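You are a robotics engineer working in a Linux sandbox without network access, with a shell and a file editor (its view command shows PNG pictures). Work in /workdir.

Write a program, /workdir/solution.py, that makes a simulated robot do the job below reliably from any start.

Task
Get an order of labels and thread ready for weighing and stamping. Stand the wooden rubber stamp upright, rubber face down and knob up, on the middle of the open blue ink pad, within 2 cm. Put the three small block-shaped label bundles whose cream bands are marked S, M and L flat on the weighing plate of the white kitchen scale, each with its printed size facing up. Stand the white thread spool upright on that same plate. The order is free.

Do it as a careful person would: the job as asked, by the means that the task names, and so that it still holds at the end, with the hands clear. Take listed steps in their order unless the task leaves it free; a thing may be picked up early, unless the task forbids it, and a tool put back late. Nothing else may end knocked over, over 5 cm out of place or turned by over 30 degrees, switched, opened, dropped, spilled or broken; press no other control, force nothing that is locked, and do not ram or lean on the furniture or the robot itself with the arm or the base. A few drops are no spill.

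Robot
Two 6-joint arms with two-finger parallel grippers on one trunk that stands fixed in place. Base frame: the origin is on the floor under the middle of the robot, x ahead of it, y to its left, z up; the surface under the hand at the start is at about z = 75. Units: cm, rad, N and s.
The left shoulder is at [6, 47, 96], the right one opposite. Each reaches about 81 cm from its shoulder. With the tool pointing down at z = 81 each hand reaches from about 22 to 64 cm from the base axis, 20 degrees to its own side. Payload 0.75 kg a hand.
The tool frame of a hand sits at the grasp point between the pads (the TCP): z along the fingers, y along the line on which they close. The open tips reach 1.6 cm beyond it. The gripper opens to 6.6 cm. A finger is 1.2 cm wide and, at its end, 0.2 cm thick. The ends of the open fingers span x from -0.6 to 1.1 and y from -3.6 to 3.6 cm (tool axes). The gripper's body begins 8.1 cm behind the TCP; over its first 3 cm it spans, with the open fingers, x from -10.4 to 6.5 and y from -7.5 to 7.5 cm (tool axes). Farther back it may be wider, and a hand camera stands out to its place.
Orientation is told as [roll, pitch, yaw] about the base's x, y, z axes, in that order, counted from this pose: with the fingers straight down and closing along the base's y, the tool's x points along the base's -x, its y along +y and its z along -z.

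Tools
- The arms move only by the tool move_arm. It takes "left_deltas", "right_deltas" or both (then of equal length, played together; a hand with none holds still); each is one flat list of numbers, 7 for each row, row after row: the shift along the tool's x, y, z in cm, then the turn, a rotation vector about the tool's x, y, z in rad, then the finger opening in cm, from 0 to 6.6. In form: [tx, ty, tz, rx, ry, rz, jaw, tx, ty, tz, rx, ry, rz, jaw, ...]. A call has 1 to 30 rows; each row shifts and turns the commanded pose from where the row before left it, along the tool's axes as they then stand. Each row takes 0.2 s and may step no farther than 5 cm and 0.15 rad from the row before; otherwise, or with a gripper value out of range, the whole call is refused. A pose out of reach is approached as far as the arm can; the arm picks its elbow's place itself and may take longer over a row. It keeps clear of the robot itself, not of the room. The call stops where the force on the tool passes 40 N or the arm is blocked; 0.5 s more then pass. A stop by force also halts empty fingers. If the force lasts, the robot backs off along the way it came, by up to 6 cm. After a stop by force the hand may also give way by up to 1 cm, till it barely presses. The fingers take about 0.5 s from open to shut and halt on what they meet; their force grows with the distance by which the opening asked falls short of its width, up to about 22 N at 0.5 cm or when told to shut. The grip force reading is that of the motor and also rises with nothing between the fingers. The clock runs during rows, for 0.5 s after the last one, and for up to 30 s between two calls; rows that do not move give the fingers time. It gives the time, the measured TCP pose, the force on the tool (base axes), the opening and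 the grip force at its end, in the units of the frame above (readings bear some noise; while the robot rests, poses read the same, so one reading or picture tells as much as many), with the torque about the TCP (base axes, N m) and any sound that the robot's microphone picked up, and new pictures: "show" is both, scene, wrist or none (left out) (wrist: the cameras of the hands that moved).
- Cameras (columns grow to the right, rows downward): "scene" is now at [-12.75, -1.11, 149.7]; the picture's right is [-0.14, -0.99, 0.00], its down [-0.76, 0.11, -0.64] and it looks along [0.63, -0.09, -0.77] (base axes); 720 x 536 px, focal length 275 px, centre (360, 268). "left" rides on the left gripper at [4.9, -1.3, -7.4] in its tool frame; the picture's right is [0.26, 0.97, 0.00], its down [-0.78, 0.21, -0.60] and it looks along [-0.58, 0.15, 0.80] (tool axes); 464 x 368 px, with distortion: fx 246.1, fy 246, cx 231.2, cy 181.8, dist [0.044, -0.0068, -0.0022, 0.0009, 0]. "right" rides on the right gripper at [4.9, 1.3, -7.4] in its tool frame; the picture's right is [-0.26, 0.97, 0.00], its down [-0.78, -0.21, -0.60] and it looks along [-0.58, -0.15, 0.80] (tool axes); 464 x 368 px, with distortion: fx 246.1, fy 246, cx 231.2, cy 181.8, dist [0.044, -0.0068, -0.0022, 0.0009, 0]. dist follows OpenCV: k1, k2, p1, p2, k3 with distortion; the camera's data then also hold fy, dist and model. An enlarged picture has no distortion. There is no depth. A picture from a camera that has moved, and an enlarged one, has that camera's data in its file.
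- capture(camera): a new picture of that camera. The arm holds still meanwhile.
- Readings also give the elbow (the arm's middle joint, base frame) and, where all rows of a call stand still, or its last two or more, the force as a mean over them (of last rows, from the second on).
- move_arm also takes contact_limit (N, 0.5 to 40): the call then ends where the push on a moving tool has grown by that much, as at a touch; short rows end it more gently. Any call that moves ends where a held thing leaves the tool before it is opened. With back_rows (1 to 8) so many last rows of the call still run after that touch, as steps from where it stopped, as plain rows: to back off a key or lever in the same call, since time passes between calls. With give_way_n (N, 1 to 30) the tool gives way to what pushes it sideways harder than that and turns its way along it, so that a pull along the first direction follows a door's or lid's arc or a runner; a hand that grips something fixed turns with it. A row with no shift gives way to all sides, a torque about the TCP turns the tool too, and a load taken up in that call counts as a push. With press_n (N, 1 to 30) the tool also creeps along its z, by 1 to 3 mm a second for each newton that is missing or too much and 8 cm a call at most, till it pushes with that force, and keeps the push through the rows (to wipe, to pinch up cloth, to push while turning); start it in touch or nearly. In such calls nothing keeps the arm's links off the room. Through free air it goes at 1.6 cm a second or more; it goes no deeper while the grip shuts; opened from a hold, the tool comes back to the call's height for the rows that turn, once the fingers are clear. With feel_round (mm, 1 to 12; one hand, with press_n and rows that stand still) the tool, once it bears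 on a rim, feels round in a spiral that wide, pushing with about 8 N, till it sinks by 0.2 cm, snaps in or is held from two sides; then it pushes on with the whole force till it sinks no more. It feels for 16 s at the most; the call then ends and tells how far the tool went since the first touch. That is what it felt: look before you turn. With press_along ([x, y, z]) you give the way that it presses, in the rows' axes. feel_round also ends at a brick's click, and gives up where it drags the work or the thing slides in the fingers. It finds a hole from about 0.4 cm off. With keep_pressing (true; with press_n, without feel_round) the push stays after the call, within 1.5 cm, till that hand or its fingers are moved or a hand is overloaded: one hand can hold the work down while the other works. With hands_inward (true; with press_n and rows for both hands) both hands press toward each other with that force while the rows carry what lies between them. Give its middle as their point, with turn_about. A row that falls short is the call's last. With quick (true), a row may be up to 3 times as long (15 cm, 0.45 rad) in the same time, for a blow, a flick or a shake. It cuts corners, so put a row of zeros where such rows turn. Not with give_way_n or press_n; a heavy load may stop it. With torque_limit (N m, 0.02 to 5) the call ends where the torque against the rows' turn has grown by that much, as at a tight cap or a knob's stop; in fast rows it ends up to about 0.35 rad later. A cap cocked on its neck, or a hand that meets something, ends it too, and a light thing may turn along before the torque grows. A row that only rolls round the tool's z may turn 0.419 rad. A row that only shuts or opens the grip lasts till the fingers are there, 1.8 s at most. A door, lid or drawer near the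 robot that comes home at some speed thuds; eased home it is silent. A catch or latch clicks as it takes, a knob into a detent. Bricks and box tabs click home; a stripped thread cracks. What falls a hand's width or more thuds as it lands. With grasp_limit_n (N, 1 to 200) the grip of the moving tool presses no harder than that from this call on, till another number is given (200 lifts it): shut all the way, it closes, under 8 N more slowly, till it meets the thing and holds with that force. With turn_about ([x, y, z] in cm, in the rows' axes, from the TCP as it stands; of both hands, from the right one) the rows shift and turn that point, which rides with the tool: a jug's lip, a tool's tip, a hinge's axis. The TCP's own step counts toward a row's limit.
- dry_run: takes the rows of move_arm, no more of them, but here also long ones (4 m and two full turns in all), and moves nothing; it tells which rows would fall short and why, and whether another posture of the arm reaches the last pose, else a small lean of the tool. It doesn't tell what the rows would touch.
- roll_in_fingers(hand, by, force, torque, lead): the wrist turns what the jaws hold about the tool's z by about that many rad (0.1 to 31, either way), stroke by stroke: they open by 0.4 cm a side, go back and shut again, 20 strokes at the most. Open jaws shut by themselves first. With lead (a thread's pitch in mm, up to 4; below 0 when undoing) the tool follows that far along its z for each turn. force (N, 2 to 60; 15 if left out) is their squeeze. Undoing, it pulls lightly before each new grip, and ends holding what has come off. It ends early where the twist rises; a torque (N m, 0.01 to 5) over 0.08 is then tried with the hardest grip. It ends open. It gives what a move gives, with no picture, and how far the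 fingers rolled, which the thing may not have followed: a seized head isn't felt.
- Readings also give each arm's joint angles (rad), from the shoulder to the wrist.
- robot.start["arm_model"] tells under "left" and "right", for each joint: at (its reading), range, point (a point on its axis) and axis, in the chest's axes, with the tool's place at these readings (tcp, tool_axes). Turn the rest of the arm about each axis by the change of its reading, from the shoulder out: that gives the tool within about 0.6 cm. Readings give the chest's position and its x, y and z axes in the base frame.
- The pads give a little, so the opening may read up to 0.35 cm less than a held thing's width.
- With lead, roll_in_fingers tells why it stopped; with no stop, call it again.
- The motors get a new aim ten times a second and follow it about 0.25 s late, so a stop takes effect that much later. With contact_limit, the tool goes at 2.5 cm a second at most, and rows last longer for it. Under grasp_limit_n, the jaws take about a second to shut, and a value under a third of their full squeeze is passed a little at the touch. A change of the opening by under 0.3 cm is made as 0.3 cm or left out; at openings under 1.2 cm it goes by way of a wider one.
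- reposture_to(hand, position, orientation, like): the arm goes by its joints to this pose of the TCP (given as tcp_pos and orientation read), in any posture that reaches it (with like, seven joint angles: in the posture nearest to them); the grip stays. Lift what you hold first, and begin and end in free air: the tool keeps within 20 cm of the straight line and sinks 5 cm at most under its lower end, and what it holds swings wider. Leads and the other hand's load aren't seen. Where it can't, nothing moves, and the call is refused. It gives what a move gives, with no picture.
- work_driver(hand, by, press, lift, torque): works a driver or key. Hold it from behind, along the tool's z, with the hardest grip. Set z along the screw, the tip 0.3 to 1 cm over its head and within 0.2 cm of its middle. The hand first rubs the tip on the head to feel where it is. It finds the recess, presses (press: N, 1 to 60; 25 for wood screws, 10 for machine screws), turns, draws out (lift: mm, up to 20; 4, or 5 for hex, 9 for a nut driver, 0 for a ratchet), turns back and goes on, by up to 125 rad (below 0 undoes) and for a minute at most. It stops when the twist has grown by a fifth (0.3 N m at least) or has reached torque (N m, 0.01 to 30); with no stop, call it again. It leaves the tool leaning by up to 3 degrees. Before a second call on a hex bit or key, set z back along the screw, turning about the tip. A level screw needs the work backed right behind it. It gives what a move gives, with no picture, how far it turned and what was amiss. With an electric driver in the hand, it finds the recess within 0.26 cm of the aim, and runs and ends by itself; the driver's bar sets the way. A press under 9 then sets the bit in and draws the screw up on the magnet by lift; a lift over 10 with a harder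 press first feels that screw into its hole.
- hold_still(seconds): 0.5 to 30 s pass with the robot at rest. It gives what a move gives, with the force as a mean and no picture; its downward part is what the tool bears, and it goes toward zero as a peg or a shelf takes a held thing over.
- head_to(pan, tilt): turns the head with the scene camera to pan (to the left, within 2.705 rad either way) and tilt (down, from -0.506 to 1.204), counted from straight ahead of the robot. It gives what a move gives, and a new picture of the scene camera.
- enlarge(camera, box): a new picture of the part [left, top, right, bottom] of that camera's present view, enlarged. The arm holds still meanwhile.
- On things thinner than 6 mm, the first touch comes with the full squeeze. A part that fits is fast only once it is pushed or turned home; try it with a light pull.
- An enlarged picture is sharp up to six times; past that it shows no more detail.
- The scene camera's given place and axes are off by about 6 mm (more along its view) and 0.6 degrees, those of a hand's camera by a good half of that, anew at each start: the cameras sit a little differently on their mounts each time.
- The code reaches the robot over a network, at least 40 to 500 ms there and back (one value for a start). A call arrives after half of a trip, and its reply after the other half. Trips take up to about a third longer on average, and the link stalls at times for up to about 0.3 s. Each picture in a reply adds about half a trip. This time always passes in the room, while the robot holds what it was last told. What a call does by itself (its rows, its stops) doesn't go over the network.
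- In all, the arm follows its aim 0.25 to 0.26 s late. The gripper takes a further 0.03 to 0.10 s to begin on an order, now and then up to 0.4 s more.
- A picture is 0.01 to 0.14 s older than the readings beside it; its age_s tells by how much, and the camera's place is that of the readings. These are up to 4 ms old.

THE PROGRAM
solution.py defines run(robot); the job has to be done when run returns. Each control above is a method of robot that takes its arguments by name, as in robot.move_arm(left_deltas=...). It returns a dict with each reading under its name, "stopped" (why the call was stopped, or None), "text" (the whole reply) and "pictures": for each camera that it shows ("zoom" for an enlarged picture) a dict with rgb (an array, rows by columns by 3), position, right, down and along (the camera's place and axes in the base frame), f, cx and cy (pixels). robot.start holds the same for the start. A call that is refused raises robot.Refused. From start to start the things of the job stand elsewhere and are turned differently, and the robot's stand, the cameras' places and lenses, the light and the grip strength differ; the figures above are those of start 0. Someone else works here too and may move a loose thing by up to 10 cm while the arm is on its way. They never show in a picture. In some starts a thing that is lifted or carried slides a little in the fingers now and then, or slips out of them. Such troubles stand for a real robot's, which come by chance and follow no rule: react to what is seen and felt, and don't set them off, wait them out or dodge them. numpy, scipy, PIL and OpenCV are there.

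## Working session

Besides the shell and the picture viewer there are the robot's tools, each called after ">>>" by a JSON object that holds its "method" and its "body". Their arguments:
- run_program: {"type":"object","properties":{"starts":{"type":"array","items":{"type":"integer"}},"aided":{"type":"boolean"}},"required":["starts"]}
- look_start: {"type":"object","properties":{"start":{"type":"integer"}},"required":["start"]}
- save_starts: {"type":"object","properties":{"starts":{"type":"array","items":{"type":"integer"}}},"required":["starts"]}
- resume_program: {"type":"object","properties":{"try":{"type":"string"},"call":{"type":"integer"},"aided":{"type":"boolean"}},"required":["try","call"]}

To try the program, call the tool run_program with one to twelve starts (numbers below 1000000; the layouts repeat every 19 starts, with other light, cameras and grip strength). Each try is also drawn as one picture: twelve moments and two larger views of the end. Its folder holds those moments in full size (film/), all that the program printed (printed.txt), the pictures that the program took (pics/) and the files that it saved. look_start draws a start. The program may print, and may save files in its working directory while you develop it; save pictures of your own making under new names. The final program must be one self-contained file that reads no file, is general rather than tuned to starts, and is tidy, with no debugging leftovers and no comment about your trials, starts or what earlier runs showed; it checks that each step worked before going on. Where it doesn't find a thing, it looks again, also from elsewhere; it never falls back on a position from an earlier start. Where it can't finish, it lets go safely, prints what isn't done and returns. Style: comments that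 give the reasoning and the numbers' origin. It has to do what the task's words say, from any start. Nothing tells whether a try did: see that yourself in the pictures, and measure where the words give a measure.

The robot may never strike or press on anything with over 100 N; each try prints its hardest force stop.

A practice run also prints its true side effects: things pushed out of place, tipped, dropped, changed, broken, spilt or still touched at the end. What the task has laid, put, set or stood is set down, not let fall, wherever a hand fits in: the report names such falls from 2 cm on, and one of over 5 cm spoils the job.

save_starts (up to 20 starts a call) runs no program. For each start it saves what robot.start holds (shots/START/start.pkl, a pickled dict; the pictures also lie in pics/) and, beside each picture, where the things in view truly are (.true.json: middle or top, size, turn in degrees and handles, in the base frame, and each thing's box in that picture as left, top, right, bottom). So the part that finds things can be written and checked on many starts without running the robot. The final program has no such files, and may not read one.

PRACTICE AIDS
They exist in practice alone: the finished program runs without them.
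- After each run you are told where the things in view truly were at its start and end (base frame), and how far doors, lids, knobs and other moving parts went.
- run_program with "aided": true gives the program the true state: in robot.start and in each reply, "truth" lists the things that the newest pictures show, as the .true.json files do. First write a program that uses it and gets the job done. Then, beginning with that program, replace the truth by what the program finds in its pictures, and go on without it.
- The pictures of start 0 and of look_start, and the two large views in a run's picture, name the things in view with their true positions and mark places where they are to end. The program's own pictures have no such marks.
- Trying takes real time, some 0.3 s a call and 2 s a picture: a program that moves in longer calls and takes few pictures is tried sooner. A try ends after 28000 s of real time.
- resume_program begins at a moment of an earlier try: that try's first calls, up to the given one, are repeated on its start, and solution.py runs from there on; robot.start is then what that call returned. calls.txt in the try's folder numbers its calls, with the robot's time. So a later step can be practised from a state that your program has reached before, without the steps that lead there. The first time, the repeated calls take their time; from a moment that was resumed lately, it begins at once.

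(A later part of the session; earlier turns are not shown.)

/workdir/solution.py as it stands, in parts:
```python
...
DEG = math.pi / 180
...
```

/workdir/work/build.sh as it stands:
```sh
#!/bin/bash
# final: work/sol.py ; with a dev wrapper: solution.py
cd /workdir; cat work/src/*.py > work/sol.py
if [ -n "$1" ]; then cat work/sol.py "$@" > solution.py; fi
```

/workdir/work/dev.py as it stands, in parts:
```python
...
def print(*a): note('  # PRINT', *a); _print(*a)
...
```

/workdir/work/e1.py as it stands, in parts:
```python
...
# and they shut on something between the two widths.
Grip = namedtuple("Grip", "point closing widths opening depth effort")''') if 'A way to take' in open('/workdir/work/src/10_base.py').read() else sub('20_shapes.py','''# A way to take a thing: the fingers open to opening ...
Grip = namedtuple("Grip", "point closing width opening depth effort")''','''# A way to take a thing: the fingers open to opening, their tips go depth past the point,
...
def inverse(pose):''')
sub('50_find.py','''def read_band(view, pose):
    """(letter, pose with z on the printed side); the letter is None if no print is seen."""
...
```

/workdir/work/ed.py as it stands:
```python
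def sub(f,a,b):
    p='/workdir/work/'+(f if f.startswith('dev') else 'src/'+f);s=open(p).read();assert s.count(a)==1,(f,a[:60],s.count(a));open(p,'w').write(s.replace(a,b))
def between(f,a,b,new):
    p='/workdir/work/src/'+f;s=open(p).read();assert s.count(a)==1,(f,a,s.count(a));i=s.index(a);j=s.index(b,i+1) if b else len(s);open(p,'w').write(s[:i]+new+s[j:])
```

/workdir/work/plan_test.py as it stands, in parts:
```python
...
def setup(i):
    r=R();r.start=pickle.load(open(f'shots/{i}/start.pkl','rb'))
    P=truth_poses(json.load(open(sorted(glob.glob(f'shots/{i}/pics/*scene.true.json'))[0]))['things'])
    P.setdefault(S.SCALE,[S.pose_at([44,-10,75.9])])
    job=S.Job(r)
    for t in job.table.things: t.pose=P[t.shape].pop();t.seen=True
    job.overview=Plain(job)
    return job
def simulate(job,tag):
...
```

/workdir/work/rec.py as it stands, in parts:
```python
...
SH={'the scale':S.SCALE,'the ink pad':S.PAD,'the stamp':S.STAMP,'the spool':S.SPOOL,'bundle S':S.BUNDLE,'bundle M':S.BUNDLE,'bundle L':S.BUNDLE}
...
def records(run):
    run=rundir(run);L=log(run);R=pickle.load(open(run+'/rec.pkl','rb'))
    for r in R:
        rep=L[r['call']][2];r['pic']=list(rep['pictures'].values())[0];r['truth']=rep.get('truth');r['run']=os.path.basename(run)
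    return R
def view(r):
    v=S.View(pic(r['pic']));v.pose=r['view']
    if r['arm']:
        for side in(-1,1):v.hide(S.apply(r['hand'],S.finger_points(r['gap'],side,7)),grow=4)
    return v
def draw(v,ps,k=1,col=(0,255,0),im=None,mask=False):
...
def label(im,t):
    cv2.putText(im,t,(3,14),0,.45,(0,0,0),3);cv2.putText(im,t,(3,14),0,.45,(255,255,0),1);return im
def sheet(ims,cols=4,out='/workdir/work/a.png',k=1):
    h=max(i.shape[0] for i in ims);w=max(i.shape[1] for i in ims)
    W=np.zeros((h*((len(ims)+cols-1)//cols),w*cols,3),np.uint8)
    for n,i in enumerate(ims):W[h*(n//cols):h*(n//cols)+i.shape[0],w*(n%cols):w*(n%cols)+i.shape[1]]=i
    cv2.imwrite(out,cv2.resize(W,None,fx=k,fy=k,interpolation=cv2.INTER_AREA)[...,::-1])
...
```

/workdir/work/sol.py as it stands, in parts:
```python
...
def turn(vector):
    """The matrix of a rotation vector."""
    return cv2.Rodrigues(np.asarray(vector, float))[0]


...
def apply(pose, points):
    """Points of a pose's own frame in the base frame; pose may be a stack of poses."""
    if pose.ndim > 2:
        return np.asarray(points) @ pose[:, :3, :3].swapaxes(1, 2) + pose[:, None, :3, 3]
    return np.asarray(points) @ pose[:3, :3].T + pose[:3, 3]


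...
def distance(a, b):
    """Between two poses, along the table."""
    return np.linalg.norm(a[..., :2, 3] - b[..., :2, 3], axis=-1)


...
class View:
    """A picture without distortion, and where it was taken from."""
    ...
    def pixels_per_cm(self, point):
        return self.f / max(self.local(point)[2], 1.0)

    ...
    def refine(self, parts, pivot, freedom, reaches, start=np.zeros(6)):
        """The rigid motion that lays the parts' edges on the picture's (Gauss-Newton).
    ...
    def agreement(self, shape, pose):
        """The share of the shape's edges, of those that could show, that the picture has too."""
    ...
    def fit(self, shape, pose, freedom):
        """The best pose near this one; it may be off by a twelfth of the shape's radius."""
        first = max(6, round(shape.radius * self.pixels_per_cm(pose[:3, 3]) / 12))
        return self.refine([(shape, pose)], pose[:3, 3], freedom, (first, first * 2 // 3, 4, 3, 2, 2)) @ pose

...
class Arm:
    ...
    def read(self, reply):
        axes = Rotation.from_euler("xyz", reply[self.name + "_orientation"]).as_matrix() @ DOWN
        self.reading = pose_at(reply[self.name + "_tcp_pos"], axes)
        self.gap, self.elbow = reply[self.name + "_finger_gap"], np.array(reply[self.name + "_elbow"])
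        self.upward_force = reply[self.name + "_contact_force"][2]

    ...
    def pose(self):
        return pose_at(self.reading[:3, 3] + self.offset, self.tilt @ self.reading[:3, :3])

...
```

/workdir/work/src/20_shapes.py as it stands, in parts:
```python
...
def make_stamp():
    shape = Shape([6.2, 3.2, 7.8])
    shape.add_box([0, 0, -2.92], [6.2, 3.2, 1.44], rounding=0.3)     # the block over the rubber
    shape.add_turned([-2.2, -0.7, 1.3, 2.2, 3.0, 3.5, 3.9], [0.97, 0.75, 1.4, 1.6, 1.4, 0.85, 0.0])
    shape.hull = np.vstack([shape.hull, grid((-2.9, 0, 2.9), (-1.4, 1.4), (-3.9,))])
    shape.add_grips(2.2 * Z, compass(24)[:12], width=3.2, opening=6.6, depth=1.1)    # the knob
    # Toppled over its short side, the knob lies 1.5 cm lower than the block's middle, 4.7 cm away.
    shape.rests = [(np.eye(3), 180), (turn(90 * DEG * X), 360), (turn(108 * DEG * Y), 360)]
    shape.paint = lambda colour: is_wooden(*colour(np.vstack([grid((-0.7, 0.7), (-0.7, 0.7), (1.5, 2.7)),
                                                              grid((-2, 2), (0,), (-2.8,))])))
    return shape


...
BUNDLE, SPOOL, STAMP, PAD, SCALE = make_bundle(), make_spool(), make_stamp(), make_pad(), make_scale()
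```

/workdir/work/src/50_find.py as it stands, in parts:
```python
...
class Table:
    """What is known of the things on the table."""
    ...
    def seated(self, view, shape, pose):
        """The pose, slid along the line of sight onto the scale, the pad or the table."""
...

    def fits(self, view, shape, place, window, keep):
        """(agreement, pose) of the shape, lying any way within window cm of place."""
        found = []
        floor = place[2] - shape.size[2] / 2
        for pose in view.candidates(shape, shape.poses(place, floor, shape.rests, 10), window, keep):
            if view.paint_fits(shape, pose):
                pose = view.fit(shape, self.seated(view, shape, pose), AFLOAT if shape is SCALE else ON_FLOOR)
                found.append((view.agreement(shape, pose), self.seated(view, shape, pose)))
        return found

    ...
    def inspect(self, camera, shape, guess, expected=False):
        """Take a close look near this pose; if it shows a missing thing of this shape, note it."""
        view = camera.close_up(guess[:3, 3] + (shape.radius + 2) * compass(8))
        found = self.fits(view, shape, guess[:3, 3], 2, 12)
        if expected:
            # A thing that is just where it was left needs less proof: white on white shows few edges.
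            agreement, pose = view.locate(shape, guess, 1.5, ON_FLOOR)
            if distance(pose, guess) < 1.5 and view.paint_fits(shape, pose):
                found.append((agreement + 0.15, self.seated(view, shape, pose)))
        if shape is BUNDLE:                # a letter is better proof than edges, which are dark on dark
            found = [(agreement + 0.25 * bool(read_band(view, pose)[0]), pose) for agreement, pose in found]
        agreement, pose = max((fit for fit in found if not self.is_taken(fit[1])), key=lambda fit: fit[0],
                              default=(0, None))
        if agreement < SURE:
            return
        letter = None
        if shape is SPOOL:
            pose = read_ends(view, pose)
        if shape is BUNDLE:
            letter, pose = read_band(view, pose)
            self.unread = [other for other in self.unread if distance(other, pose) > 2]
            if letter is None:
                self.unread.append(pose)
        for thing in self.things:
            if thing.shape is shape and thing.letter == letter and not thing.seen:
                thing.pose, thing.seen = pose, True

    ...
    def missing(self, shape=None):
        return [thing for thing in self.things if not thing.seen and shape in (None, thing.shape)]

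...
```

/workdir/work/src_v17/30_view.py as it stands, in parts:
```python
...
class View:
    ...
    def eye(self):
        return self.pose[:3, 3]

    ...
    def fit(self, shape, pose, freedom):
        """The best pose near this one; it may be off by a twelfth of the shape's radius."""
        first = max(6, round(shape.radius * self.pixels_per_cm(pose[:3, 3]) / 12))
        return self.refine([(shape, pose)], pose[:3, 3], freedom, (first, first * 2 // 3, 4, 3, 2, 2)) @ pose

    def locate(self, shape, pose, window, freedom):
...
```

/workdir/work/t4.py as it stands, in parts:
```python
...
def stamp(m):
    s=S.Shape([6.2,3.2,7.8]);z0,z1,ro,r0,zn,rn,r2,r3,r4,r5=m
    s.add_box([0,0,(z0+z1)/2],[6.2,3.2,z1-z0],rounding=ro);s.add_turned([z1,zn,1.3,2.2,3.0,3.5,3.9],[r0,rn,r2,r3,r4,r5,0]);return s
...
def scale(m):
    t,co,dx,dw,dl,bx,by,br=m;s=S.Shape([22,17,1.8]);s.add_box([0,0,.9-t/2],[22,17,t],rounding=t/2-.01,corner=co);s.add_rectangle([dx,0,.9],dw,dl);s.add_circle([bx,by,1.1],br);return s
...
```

```bash
cd /workdir; sed -n 170,180p runs/018_start205/log.txt | cut -c1-170; sed -n 250,262p runs/018_start205/log.txt | cut -c1-170; echo; sed -n 176,184p runs/018_start206/log.txt | cut -c1-170; sed -n 211,254p runs/018_start206/log.txt | cut -c1-170; echo;  sed -n 254,266p runs/018_start207/log.txt | cut -c1-170
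```

```text
  # PRINT trouble: forced slip
126 214s l park<park_all n15 p [ 26.39  47.   100.71] F [12.  1.  3.] gap 6.61 0.0 
127 enlarge scene close_up<w<survey
128 enlarge scene close_up<w<inspect
  # close stamp ['0.17 [45.99  9.34 77.27] yaw -161 up [-1.   0.  -0.3]']
  # locate stamp 0.19 d [-2.18 -1.44 -0.  ] ang 6.4
129 enlarge scene close_up<w<inspect
  # close stamp ['0.55 [45.71  6.7  76.6 ] yaw 22 up [ 0.  1. -0.]']
  # SURVEY missing [] cpu 28
  # PLAN the spool left e 7.5 lean 24 w (1.9, 2.8) from [49.25 19.68 77.12] yaw 0 up [ 0. -0.  1.] to [51.19 -0.99 78.92] yaw -60 up [0. 0. 1.] the scale
130 238s l settle<approach n9 p [42.79 18.89 90.3 ] F [-12.  12.  -1.] gap 6.19 0.1 
  # close spool ['0.31 [ 67.94 -13.38  76.4 ] yaw 91 up [-0.  1.  0.]']
176 enlarge scene close_up<w<inspect
  # close spool ['0.33 [ 56.54 -14.19  76.4 ] yaw 110 up [0. 1. 0.]']
177 enlarge scene close_up<w<inspect
  # close spool ['0.32 [ 60.35 -13.39  76.4 ] yaw 94 up [-0.  1. -0.]']
178 enlarge scene close_up<w<views
179 enlarge scene close_up<w<inspect
  # close spool ['0.35 [65.9  35.62 76.4 ] yaw 21 up [-0.  1. -0.]']
180 enlarge scene close_up<w<inspect
  # close spool ['0.58 [51.03 -3.46 78.92] yaw -0 up [ 0. -0.  1.]']
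  # SURVEY missing [] cpu 70
  # PRINT not done: the stamp

  # PRINT trouble: forced slip
132 197s l park<park_all n16 p [ 26.18  47.26 100.29] F [10. -2.  4.] gap 6.57 0.1 
133 enlarge scene close_up<w<survey
134 enlarge scene close_up<w<inspect
  # close stamp ['0.59 [50.98  7.32 77.27] yaw -172 up [-1.   0.  -0.3]']
  # locate stamp 0.32 d [-2.17 -0.81 -0.  ] ang 4.5
  # SURVEY missing [] cpu 25
  # PLAN the spool left e 14.7 lean 36 w (1.9, 2.8) from [35.15 19.93 77.12] yaw 0 up [ 0. -0.  1.] to [49.87 -5.95 78.92] yaw -60 up [ 0. -0.  1.] the scale
135 212s l settle<approach n10 p [26.59 17.47 89.16] F [-2. 12.  0.] gap 6.18 0.1 
  # PRINT trouble: forced slip
157 241s l settle<park n2 p [38.16  4.63 89.62] F [ 0.  2. -9.] gap 6.24 0.1 
158 244s l park<park_all n12 p [27.   47.9  99.88] F [ 2. -0. -9.] gap 6.24 0.1 
159 enlarge scene close_up<w<survey
160 enlarge scene close_up<w<inspect
  # close spool ['0.76 [46.77  2.51 76.4 ] yaw 50 up [ 0.  1. -0.]']
  # locate spool 0.20 d [1.   0.98 0.  ] ang 0.3
  # SURVEY missing [] cpu 38
  # PLAN the stamp left e 33.8 lean 18 w (3.2, 3.2) from [50.98  7.32 77.27] yaw -172 up [-1.   0.  -0.3] to [47.   28.   77.27] yaw -112 up [-1.   0.  -0.3] None
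161 277s l settle<approach n12 p [47.9   8.8  91.43] F [-14.  16.  -4.] gap 6.6 0.0 
162 278s l look n1 p [48.04  8.7  91.42] F [-17.  20.  -3.] gap 6.6 0.1 
  # locate stamp 0.23 d [ 0.19 -0.26 -0.01] ang 0.2
  # PRINT trouble: the stamp is not where it was
163 281s l park<park_all n12 p [ 26.9   48.   100.07] F [11.  1.  3.] gap 6.6 0.0 
164 enlarge scene close_up<w<survey
165 enlarge scene close_up<w<inspect
  # close stamp ['0.77 [48.85  7.07 78.9 ] yaw -175 up [-0.  0.  1.]']
  # locate stamp 0.58 d [-0.    0.06 -0.  ] ang 0.3
  # SURVEY missing [] cpu 72
  # PLAN the stamp left e 3.4 lean 18 w (3.2, 3.2) from [48.85  7.07 78.9 ] yaw -175 up [-0.  0.  1.] to [50.23 17.04 79.85] yaw -178 up [-0. -0.  1.] the ink pad
166 307s l settle<approach n21 p [47.12 12.54 92.37] F [-17.  13.  -4.] gap 6.6 0.0 
167 308s l look n1 p [47.17 12.49 92.4 ] F [-17.  13.  -3.] gap 6.6 0.0 
  # locate stamp 0.66 d [-0.77 -1.04 -0.01] ang 1.2
  # align [-0.77 -1.04 -0.01] local [ 0.34  0.47 -0.6 ]
168 309s l settle<approach n5 p [46.61  8.42 86.27] F [-16.  14.   0.] gap 6.6 0.0 
169 310s l look n1 p [46.62  8.34 86.24] F [-15.  13.   0.] gap 6.6 0.0 
  # locate stamp 0.60 d [ 0.07  0.2  -0.26] ang 1.5
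  # align [ 0.07  0.2  -0.26] local [ 0.27  0.28 -0.34]
170 312s l reach_down<move n5 p [47.    6.81 81.65] F [-16.  14.   2.] gap 6.6 0.0 
171 312s l reach_down<move n1 p [47.02  6.77 81.34] F [ 7. -7.  3.] gap 6.6 0.0 
172 313s l reach_down<move n1 p [46.66  7.31 80.57] F [ 12. -11.  -1.] gap 6.6 0.0 
173 314s l reach_down<move n1 p [46.61  7.49 80.53] F [-2.  1. -6.] gap 6.6 0.1 
174 315s l set_jaw<let_go n2 p [46.63  7.49 80.58] F [-2.  1. -7.] gap 6.6 0.0 
175 316s l wind_up<let_go n1 p [47.03  7.2  82.57] F [ 7. -7. -6.] gap 6.6 0.2 
176 317s l settle<let_go n3 p [46.67  8.55 85.3 ] F [ 12. -12.  -6.] gap 6.6 0.0 
  # PRINT trouble: the left hand does not get down round the thing
177 318s l settle<park n2 p [46.44  8.87 89.49] F [-2.  1. -8.] gap 6.6 0.0 
178 323s l park<park_all n22 p [ 26.1   47.14 100.25] F [11. -1.  3.] gap 6.6 0.1 
179 enlarge scene close_up<w<survey
180 enlarge scene close_up<w<inspect
  # close stamp ['0.78 [48.83  7.07 78.9 ] yaw -176 up [-0.  0.  1.]']
  # locate stamp 0.79 d [ 1.15 -0.25 -0.  ] ang 4.0
  # SURVEY missing [] cpu 94
  # PLAN the stamp left e 5.8 lean 24 w (3.2, 3.2) from [48.77  7.05 78.95] yaw -176 up [ 0. -0.  1.] to [50.23 17.04 79.85] yaw 172 up [-0. -0.  1.] the ink pad

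  # PRINT trouble: forced slip
188 304s l park<park_all n18 p [ 26.93  48.19 100.07] F [ 6. -0. -6.] gap 6.22 0.1 
189 enlarge scene close_up<w<survey
190 enlarge scene close_up<w<inspect
  # close spool ['0.25 [59.37 -0.67 76.4 ] yaw 173 up [-0.  1. -0.]']
  # locate spool 0.16 d [-1.73 -0.82 -0.  ] ang 0.4
191 enlarge scene close_up<w<inspect
  # close spool ['0.33 [53.09 -0.04 76.4 ] yaw -0 up [-0.  1. -0.]']
192 enlarge scene close_up<w<inspect
  # close spool ['0.50 [69.89 29.19 76.4 ] yaw 18 up [ 0.  1. -0.]']
  # SURVEY missing [] cpu 33
  # PRINT not done: the spool
```

```bash
cd /workdir; cat > work/x10.py <<'E'
import sys;sys.path.insert(0,'work')
from rec import *
ims=[]
for run,call,name in (('018_start205',129,'the stamp'),('018_start206',134,'the stamp'),('018_start207',190,'the spool'),('018_start207',192,'the spool')):
    R=records(run);i=[k for k,r in enumerate(R) if r['call']==call][0];r=R[i];v=view(r)
    p=R[min(i+1,len(R)-1)]['things'][name][0]
    print(run,[t for t in r['truth'] or [] if name[4:] in t['name']])
    ims.append(label(draw(v,[(SH[name],p)],.75),run+' %d'%call))
sheet(ims,2)
E
python3 work/x10.py
```

```text
018_start205 [{'name': 'rubber stamp', 'centre': [43.6, 6.7, 77.4], 'size': [6.2, 3.2, 7.8], 'yaw': 9.0, 'tilt': 76, 'foot_top_z': [74.8, 79.9], 'handles': [[43.9, 4.6, 77.9]]}]
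018_start206 [{'name': 'rubber stamp', 'centre': [46.7, 7.0, 78.9], 'size': [6.2, 3.2, 7.8], 'yaw': 5.0, 'tilt': 0, 'foot_top_z': [75.0, 82.8], 'handles': [[46.7, 7.0, 81.1]]}]
018_start207 [{'name': 'thread spool', 'centre': [53.4, -3.3, 78.9], 'size': [2.8, 2.8, 4.3], 'yaw': 61.0, 'tilt': 0, 'foot_top_z': [76.8, 81.1]}]
018_start207 [{'name': 'thread spool', 'centre': [53.4, -3.3, 78.9], 'size': [2.8, 2.8, 4.3], 'yaw': 61.0, 'tilt': 0, 'foot_top_z': [76.8, 81.1]}]
```

View /workdir/work/a.png

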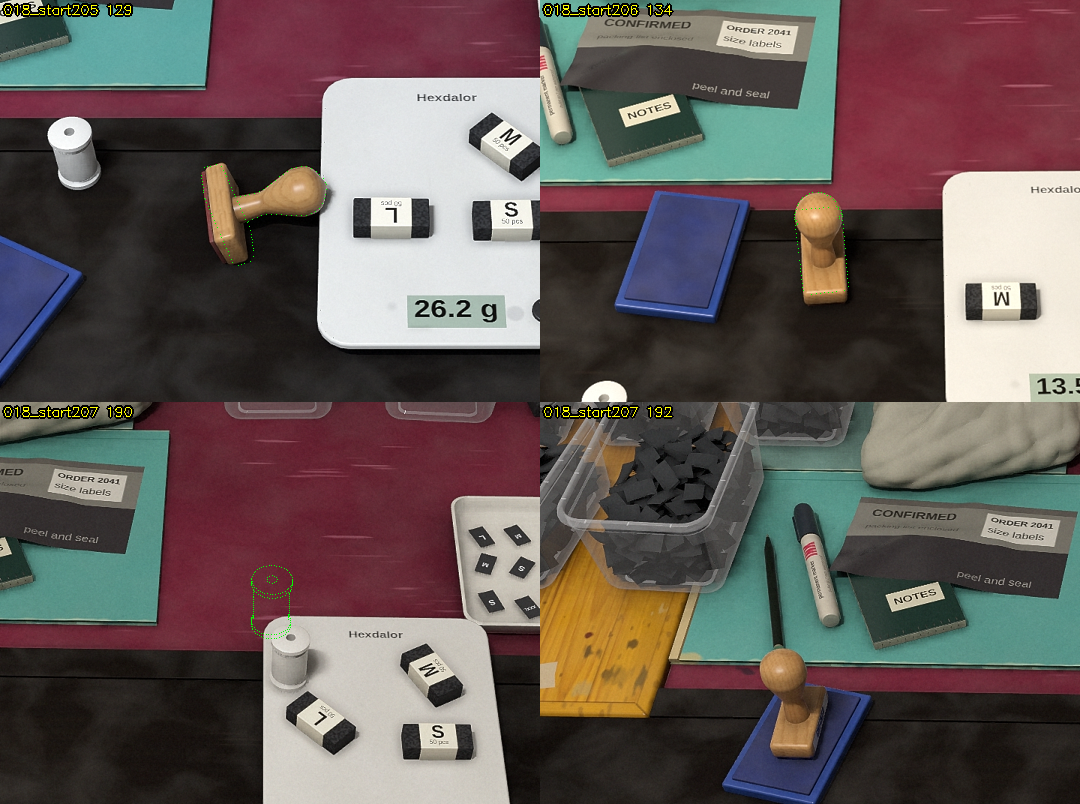

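```bash
cd /workdir; export OMP_NUM_THREADS=1; python3 - <<'E'
import sys;sys.path.insert(0,'/workdir/work')
from ed import *
sub('50_find.py','''    def fits(self, view, shape, place, window, keep):
        """(agreement, pose) of the shape, lying any way within window cm of place."""
''','''    def doubt(self, shape, pose):
        """Things are shifted or roll by 10 cm or so: far from where one went missing, a fit is likelier clutter."""
        return min((0 if thing.pose is None else min(0.005 * distance(pose, thing.pose), 0.15)
                    for thing in self.missing(shape)), default=0)

    def fits(self, view, shape, place, window, keep):
        """(agreement less doubt, pose) of the shape, lying any way within window cm of place."""
''')
sub('50_find.py','''                found.append((view.agreement(shape, pose), self.seated(view, shape, pose)))
''','''                found.append((view.agreement(shape, pose) - self.doubt(shape, pose), self.seated(view, shape, pose)))
''')
sub('50_find.py','''        found = self.fits(view, shape, guess[:3, 3], 2, 12)
''','''        found = self.fits(view, shape, guess[:3, 3], 6 if expected else 3, 16)
''')
E
work/build.sh; cat > work/x11.py <<'E'
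import sys;sys.path.insert(0,'work')
from rec import *
import time
class Cam:
    def __init__(s,v):s.v=v
    def close_up(s,p):return s.v
for run,call,name in (('018_start205',128,'the stamp'),('018_start205',129,'the stamp'),('018_start206',134,'the stamp'),('018_start207',190,'the spool')):
    R=records(run);r=[r for r in R if r['call']==call][0];v=view(r)
    T=S.Table()
    for t in T.things: t.pose,t.seen=r['things'][t.name]
    t=[t for t in T.things if t.name==name][0];t0=time.time()
    F=T.fits(v,t.shape,t.pose[:3,3],6,16)
    print(run,call,'%.1fs'%(time.time()-t0),[(round(a,2),p[:3,3],p[2,:3].round(1)) for a,p in sorted(F,key=lambda x:-x[0])[:3]])
E
python3 work/x11.py
```

```text
018_start205 128 0.1s [(np.float64(0.53), array([45.71,  6.71, 76.6 ]), array([ 0.,  1., -0.])), (np.float64(0.52), array([45.64,  6.85, 76.6 ]), array([ 0.,  1., -0.])), (np.float64(0.45), array([45.82,  6.75, 76.6 ]), array([0., 1., 0.]))]
018_start205 129 0.1s [(np.float64(0.54), array([45.7 ,  6.71, 76.6 ]), array([ 0.,  1., -0.])), (np.float64(0.53), array([45.64,  6.85, 76.6 ]), array([-0.,  1., -0.])), (np.float64(0.43), array([45.83,  6.75, 76.6 ]), array([0., 1., 0.]))]
018_start206 134 0.1s [(np.float64(0.74), array([48.84,  7.  , 78.9 ]), array([ 0., -0.,  1.])), (np.float64(0.74), array([48.84,  7.  , 78.9 ]), array([ 0., -0.,  1.])), (np.float64(0.74), array([48.85,  7.  , 78.9 ]), array([ 0., -0.,  1.]))]
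018_start207 190 0.1s [(np.float64(0.53), array([54.42, -4.07, 78.92]), array([0., 0., 1.])), (np.float64(0.31), array([53.44, -4.27, 78.2 ]), array([-0.,  1.,  0.])), (np.float64(0.29), array([55.84, -4.32, 78.2 ]), array([-0.,  1.,  0.]))]
```

```bash
cd /workdir; export OMP_NUM_THREADS=1; cat > work/x12.py <<'E'
import sys;sys.path.insert(0,'work')
from rec import *
from multiprocessing import Pool
def one(run):
    R=records(run);out=[]
    for i,r in enumerate(R[:-1]):
        if 'inspect' not in r['who']:continue
        for n,(p,s) in R[i+1]['things'].items():
            if s and not r['things'][n][1] and SH[n].grips:
                v=view(r);sh=SH[n];a=v.agreement(sh,p)
                q=p
                for _ in range(2): q=v.fit(sh,q,[1,1,0,.2,.2,.2])
                b=v.agreement(sh,q)
                out.append((round(b-a,2),r['run'],r['call'],n,round(a,2),round(np.degrees(np.arccos(np.clip(p[2,:3]@q[2,:3],-1,1)))),p[2,:3].round(1)))
    return out
if __name__=='__main__':
    with Pool(2) as P: O=sum(P.map(one,sorted(glob.glob('/workdir/runs/01[5678]_*'))),[])
    print(len(O))
    for o in sorted(O,key=lambda o:-o[0])[:16]:print(*o)
E
python3 work/x12.py
```

```text
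379
0.38 017_start207 275 the spool 0.39 3 [-0.  1.  0.]
0.36 017_start207 262 the spool 0.42 2 [0. 1. 0.]
0.36 017_start207 301 the spool 0.41 3 [-0.  1.  0.]
0.33 017_start207 288 the spool 0.43 3 [-0.  1.  0.]
0.28 017_start206 335 the stamp 0.6 4 [ 0.  1. -0.]
0.24 017_start204 375 the spool 0.39 1 [0. 1. 0.]
0.22 017_start201 261 the spool 0.55 1 [0. 1. 0.]
0.22 017_start205 245 the spool 0.52 9 [-0.  1.  0.]
0.21 018_start208 188 the spool 0.51 9 [-0.  1. -0.]
0.2 017_start201 214 the spool 0.57 2 [-0.  1. -0.]
0.2 017_start204 328 the spool 0.26 1 [-0.  1.  0.]
0.19 017_start205 232 the spool 0.53 9 [-0.  1.  0.]
0.18 017_start201 230 the spool 0.59 1 [-0.  1.  0.]
0.18 017_start205 219 the spool 0.55 9 [ 0.  1. -0.]
0.18 017_start205 260 the spool 0.54 10 [-0.  1.  0.]
0.18 017_start205 288 the spool 0.57 1 [0. 1. 0.]
```

```bash
cd /workdir; export OMP_NUM_THREADS=1; python3 - <<'E'
s=open('work/x12.py').read()
s=s.replace("a=v.agreement(sh,p)\n                q=p","a0=v.agreement(sh,p);p=v.fit(sh,v.fit(sh,p,S.ON_FLOOR),S.ON_FLOOR);a=v.agreement(sh,p)\n                q=p").replace("n,round(a,2),","n,round(a0,2),round(a,2),")
s+="    print([o for o in O if o[1]=='018_start205'])\n"
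open('work/x12.py','w').write(s)
E
python3 work/x12.py | cut -c1-900
```

```text
379
0.2 017_start205 245 the spool 0.52 0.53 9 [-0.  1.  0.]
0.19 017_start205 232 the spool 0.53 0.52 9 [-0.  1.  0.]
0.18 017_start205 260 the spool 0.54 0.54 10 [-0.  1.  0.]
0.17 017_start205 219 the spool 0.55 0.55 9 [ 0.  1. -0.]
0.16 018_start208 188 the spool 0.51 0.56 6 [-0.  1. -0.]
0.14 018_start206 180 the stamp 0.71 0.69 3 [ 0. -0.  1.]
0.12 017_start207 301 the spool 0.41 0.65 3 [-0.  1.  0.]
0.11 018_start208 166 the stamp 0.66 0.65 2 [ 0. -0.  1.]
0.1 018_start202 179 the stamp 0.65 0.65 1 [-0. -0.  1.]
0.09 017_start207 275 the spool 0.39 0.68 3 [-0.  1.  0.]
0.09 017_start207 288 the spool 0.43 0.67 3 [-0.  1.  0.]
0.08 015_start103 151 the stamp 0.63 0.61 2 [-0. -0.  1.]
0.08 018_start204 129 the stamp 0.66 0.66 1 [-0. -0.  1.]
0.07 015_start101 147 the stamp 0.64 0.63 1 [ 0. -0.  1.]
0.07 015_start103 29 bundle S 0.6 0.59 4 [0. 0. 1.]
0.06 015_start107 133 the stamp 0.65 0.63 1 [-0. -0.  1.]
[(-0.0, '018_start205', 9, 'the stamp', 0.81, 0.8, 1, array([-0.,  0.,  1.])), (0.04, '018_start205', 10, 'the spool', 0.8, 0.79, 1, array([ 0., -0.,  1.])), (0.02, '018_start205', 11, 'bundle S', 0.73, 0.72, 3, array([ 0., -0.,  1.])), (0.02, '018_start205', 12, 'bundle M', 0.68, 0.68, 2, array([ 0., -0.,  1.])), (0.02, '018_start205', 13, 'bundle L', 0.73, 0.73, 3, array([ 0., -0.,  1.])), (0.02, '018_start205', 43, 'bundle S', 0.77, 0.78, 2, array([0., 0., 1.])), (0.01, '018_start205', 73, 'bundle M', 0.75, 0.75, 1, array([ 0., -0.,  1.])), (0.01, '018_start205', 103, 'bundle L', 0.81, 0.81, 2, array([0., 0., 1.])), (0.03, '018_start205', 129, 'the stamp', 0.55, 0.55, 5, array([ 0.,  1., -0.])), (0.01, '018_start205', 156, 'the spool', 0.64, 0.63, 1, array([ 0., -0.,  1.]))]
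```

```bash
cd /workdir; export OMP_NUM_THREADS=1; cat > work/x13.py <<'E'
import sys;sys.path.insert(0,'work')
from rec import *
import time
S.STAMP.rests.append((S.turn(74*S.DEG*S.X),360))
for run in sorted(glob.glob('/workdir/runs/01[678]_*')):
    R=records(run)
    for i,r in enumerate(R[:-1]):
        p,s=R[i+1]['things']['the stamp']
        if 'inspect' in r['who'] and s and not r['things']['the stamp'][1] and p[2,2]<.9:
            v=view(r);T=S.Table()
            for t in T.things: t.pose,t.seen=r['things'][t.name]
            F=sorted(T.fits(v,S.STAMP,p[:3,3],3,16),key=lambda x:-x[0])
            best={}
            for a,q in F: best.setdefault(round(np.degrees(np.arccos(q[2,2]))),round(a,2))
            print(r['run'],r['call'],[(t['tilt']) for t in r['truth'] if 'stamp' in t['name']],best)
            if r['run']=='018_start205':
                import plan_test as PT
                job=PT.setup(205%19)
                for t in job.table.things: t.pose,t.seen=R[-1]['things'][t.name][0],True
                job.table.stamp.pose=F[0][1];print(F[0][1][:3,3],job.table.scale.pose[:3,3])
                PT.simulate(job,'205')
E
python3 work/x13.py
```

```text
016_start201 154 [89] {90: np.float64(0.69), 74: np.float64(0.4), 108: np.float64(0.35)}
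016_start204 127 [89] {90: np.float64(0.72), 74: np.float64(0.5), 108: np.float64(0.42)}
016_start205 154 [89] {90: np.float64(0.62), 74: np.float64(0.52), 108: np.float64(0.29)}
017_start202 166 [89] {90: np.float64(0.62), 74: np.float64(0.43), 108: np.float64(0.41)}
017_start202 179 [89] {90: np.float64(0.62), 74: np.float64(0.42), 108: np.float64(0.4)}
017_start202 213 [89] {90: np.float64(0.64), 108: np.float64(0.41), 74: np.float64(0.4)}
017_start204 150 [89] {90: np.float64(0.58), 74: np.float64(0.43), 108: np.float64(0.34)}
017_start204 173 [89] {90: np.float64(0.75), 74: np.float64(0.53), 108: np.float64(0.47)}
017_start206 335 [89] {108: np.float64(0.58), 90: np.float64(0.55), 74: np.float64(0.47)}
018_start205 129 [76] {74: np.float64(0.66), 90: np.float64(0.53), 108: np.float64(0.38)}
[44.9   6.68 77.54] [45.41 -5.01 75.9 ]
205 16s OK st:l VIA e23 l23 h2 (35 10) | st:l e10 l29 h3 (37 24) | sp:l e9 l29 h4 (4 4)
018_start206 134 [0] {0: np.float64(0.74), 108: np.float64(0.57), 90: np.float64(0.41), 74: np.float64(0.34)}
018_start208 136 [89] {90: np.float64(0.8), 108: np.float64(0.52), 74: np.float64(0.45)}
```

```bash
cd /workdir; export OMP_NUM_THREADS=1; cat > work/x14.py <<'E'
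import sys;sys.path.insert(0,'work')
from rec import *
from multiprocessing import Pool
S.STAMP.rests.append((S.turn(74*S.DEG*S.X),360))
def mk(sched,twice=False):
    def fit(self,shape,pose,freedom):
        first=max(6,round(shape.radius*self.pixels_per_cm(pose[:3,3])/12))
        for _ in range(1+twice): pose=self.refine([(shape,pose)],pose[:3,3],freedom,sched(first))@pose
        return pose
    return fit
FITS=[mk(lambda f:(f,f*2//3,4,3,2,2)),mk(lambda f:(f,f*2//3,4,3,2,2),True),mk(lambda f:(f,f,f,f*2//3,4,3,2,2)),mk(lambda f:(f*3//2,f,f,f*2//3,4,3,2,2))]
def one(run):
    R=records(run);out=[]
    for i,r in enumerate(R[:-1]):
        if 'inspect' not in r['who']:continue
        for n,(p,s) in R[i+1]['things'].items():
            if s and not r['things'][n][1]:
                v=view(r);sh=SH[n];T=S.Table()
                for t in T.things: t.pose,t.seen=r['things'][t.name]
                T.doubt=lambda *a:0
                o=[]
                for f in FITS:
                    S.View.fit=f
                    F=T.fits(v,sh,p[:3,3]+[1,1,0],3,16)
                    o.append(max([a for a,q in F],default=0))
                out.append((n[:7]+(' lying' if abs(p[2,2])<.9 else '')+(' up' if sh.grips and (S.apply(p,sh.hull)[:,2].min()>75.5) else ''),o))
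    return out
if __name__=='__main__':
    with Pool(2) as P: O=sum(P.map(one,sorted(glob.glob('/workdir/runs/01[578]_*'))),[])
    for tag in sorted({t for t,_ in O}):
        A=np.array([o for t,o in O if t==tag]);print(tag,len(A),'min',A.min(0),'p20',np.percentile(A,20,axis=0),'mean',A.mean(0))
E
time python3 work/x14.py
```

```text
bundle  86 min [0.55 0.59 0.59 0.59] p20 [0.66 0.66 0.66 0.66] mean [0.69 0.69 0.69 0.69]
bundle  lying 3 min [0.6 0.6 0.6 0.6] p20 [0.62 0.62 0.62 0.62] mean [0.64 0.64 0.64 0.64]
bundle  up 84 min [0.66 0.66 0.66 0.66] p20 [0.73 0.73 0.73 0.73] mean [0.77 0.77 0.77 0.77]
the ink 61 min [0.48 0.7  0.7  0.65] p20 [0.73 0.74 0.74 0.74] mean [0.78 0.8  0.8  0.8 ]
the sca 26 min [0.8 0.8 0.8 0.8] p20 [0.81 0.81 0.81 0.81] mean [0.89 0.89 0.89 0.89]
the spo 29 min [0.58 0.58 0.58 0.58] p20 [0.77 0.77 0.77 0.77] mean [0.78 0.78 0.78 0.78]
the spo lying 34 min [0.44 0.46 0.47 0.47] p20 [0.59 0.6  0.6  0.59] mean [0.69 0.69 0.69 0.69]
the spo up 3 min [0.58 0.59 0.58 0.58] p20 [0.6 0.6 0.6 0.6] mean [0.62 0.62 0.62 0.62]
the sta 37 min [0.65 0.65 0.65 0.65] p20 [0.7  0.71 0.71 0.71] mean [0.75 0.75 0.75 0.75]
the sta lying 9 min [0.59 0.62 0.62 0.62] p20 [0.62 0.63 0.63 0.63] mean [0.69 0.73 0.73 0.73]
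the sta up 25 min [0.63 0.63 0.63 0.63] p20 [0.69 0.69 0.69 0.69] mean [0.71 0.71 0.71 0.72]
real	2m6.819s
user	4m9.096s
sys	0m0.744s
```

```bash
cd /workdir; export OMP_NUM_THREADS=1; python3 - <<'E'
import sys;sys.path.insert(0,'/workdir/work')
from ed import *
sub('30_view.py','''        return self.refine([(shape, pose)], pose[:3, 3], freedom, (first, first * 2 // 3, 4, 3, 2, 2)) @ pose
''','''        reaches = (first, first, first, first * 2 // 3, 4, 3, 2, 2)
        return self.refine([(shape, pose)], pose[:3, 3], freedom, reaches) @ pose
''')
sub('20_shapes.py','''    # Toppled over its short side, the knob lies 1.5 cm lower than the block's middle, 4.7 cm away.
    shape.rests = [(np.eye(3), 180), (turn(90 * DEG * X), 360), (turn(108 * DEG * Y), 360)]
''','''    # Toppled, it lies level, or with the knob (5 cm from the block) 1.5 cm up on the pad or the
    # scale; or, over its short side, with the knob 1.5 cm down.
    shape.rests = [(np.eye(3), 180)] + [(turn(tilt * DEG), 360) for tilt in (90 * X, 74 * X, 108 * Y)]
''')
E
work/build.sh work/dev.py; grep -c SABOTAGE solution.py
```

```text
0
```

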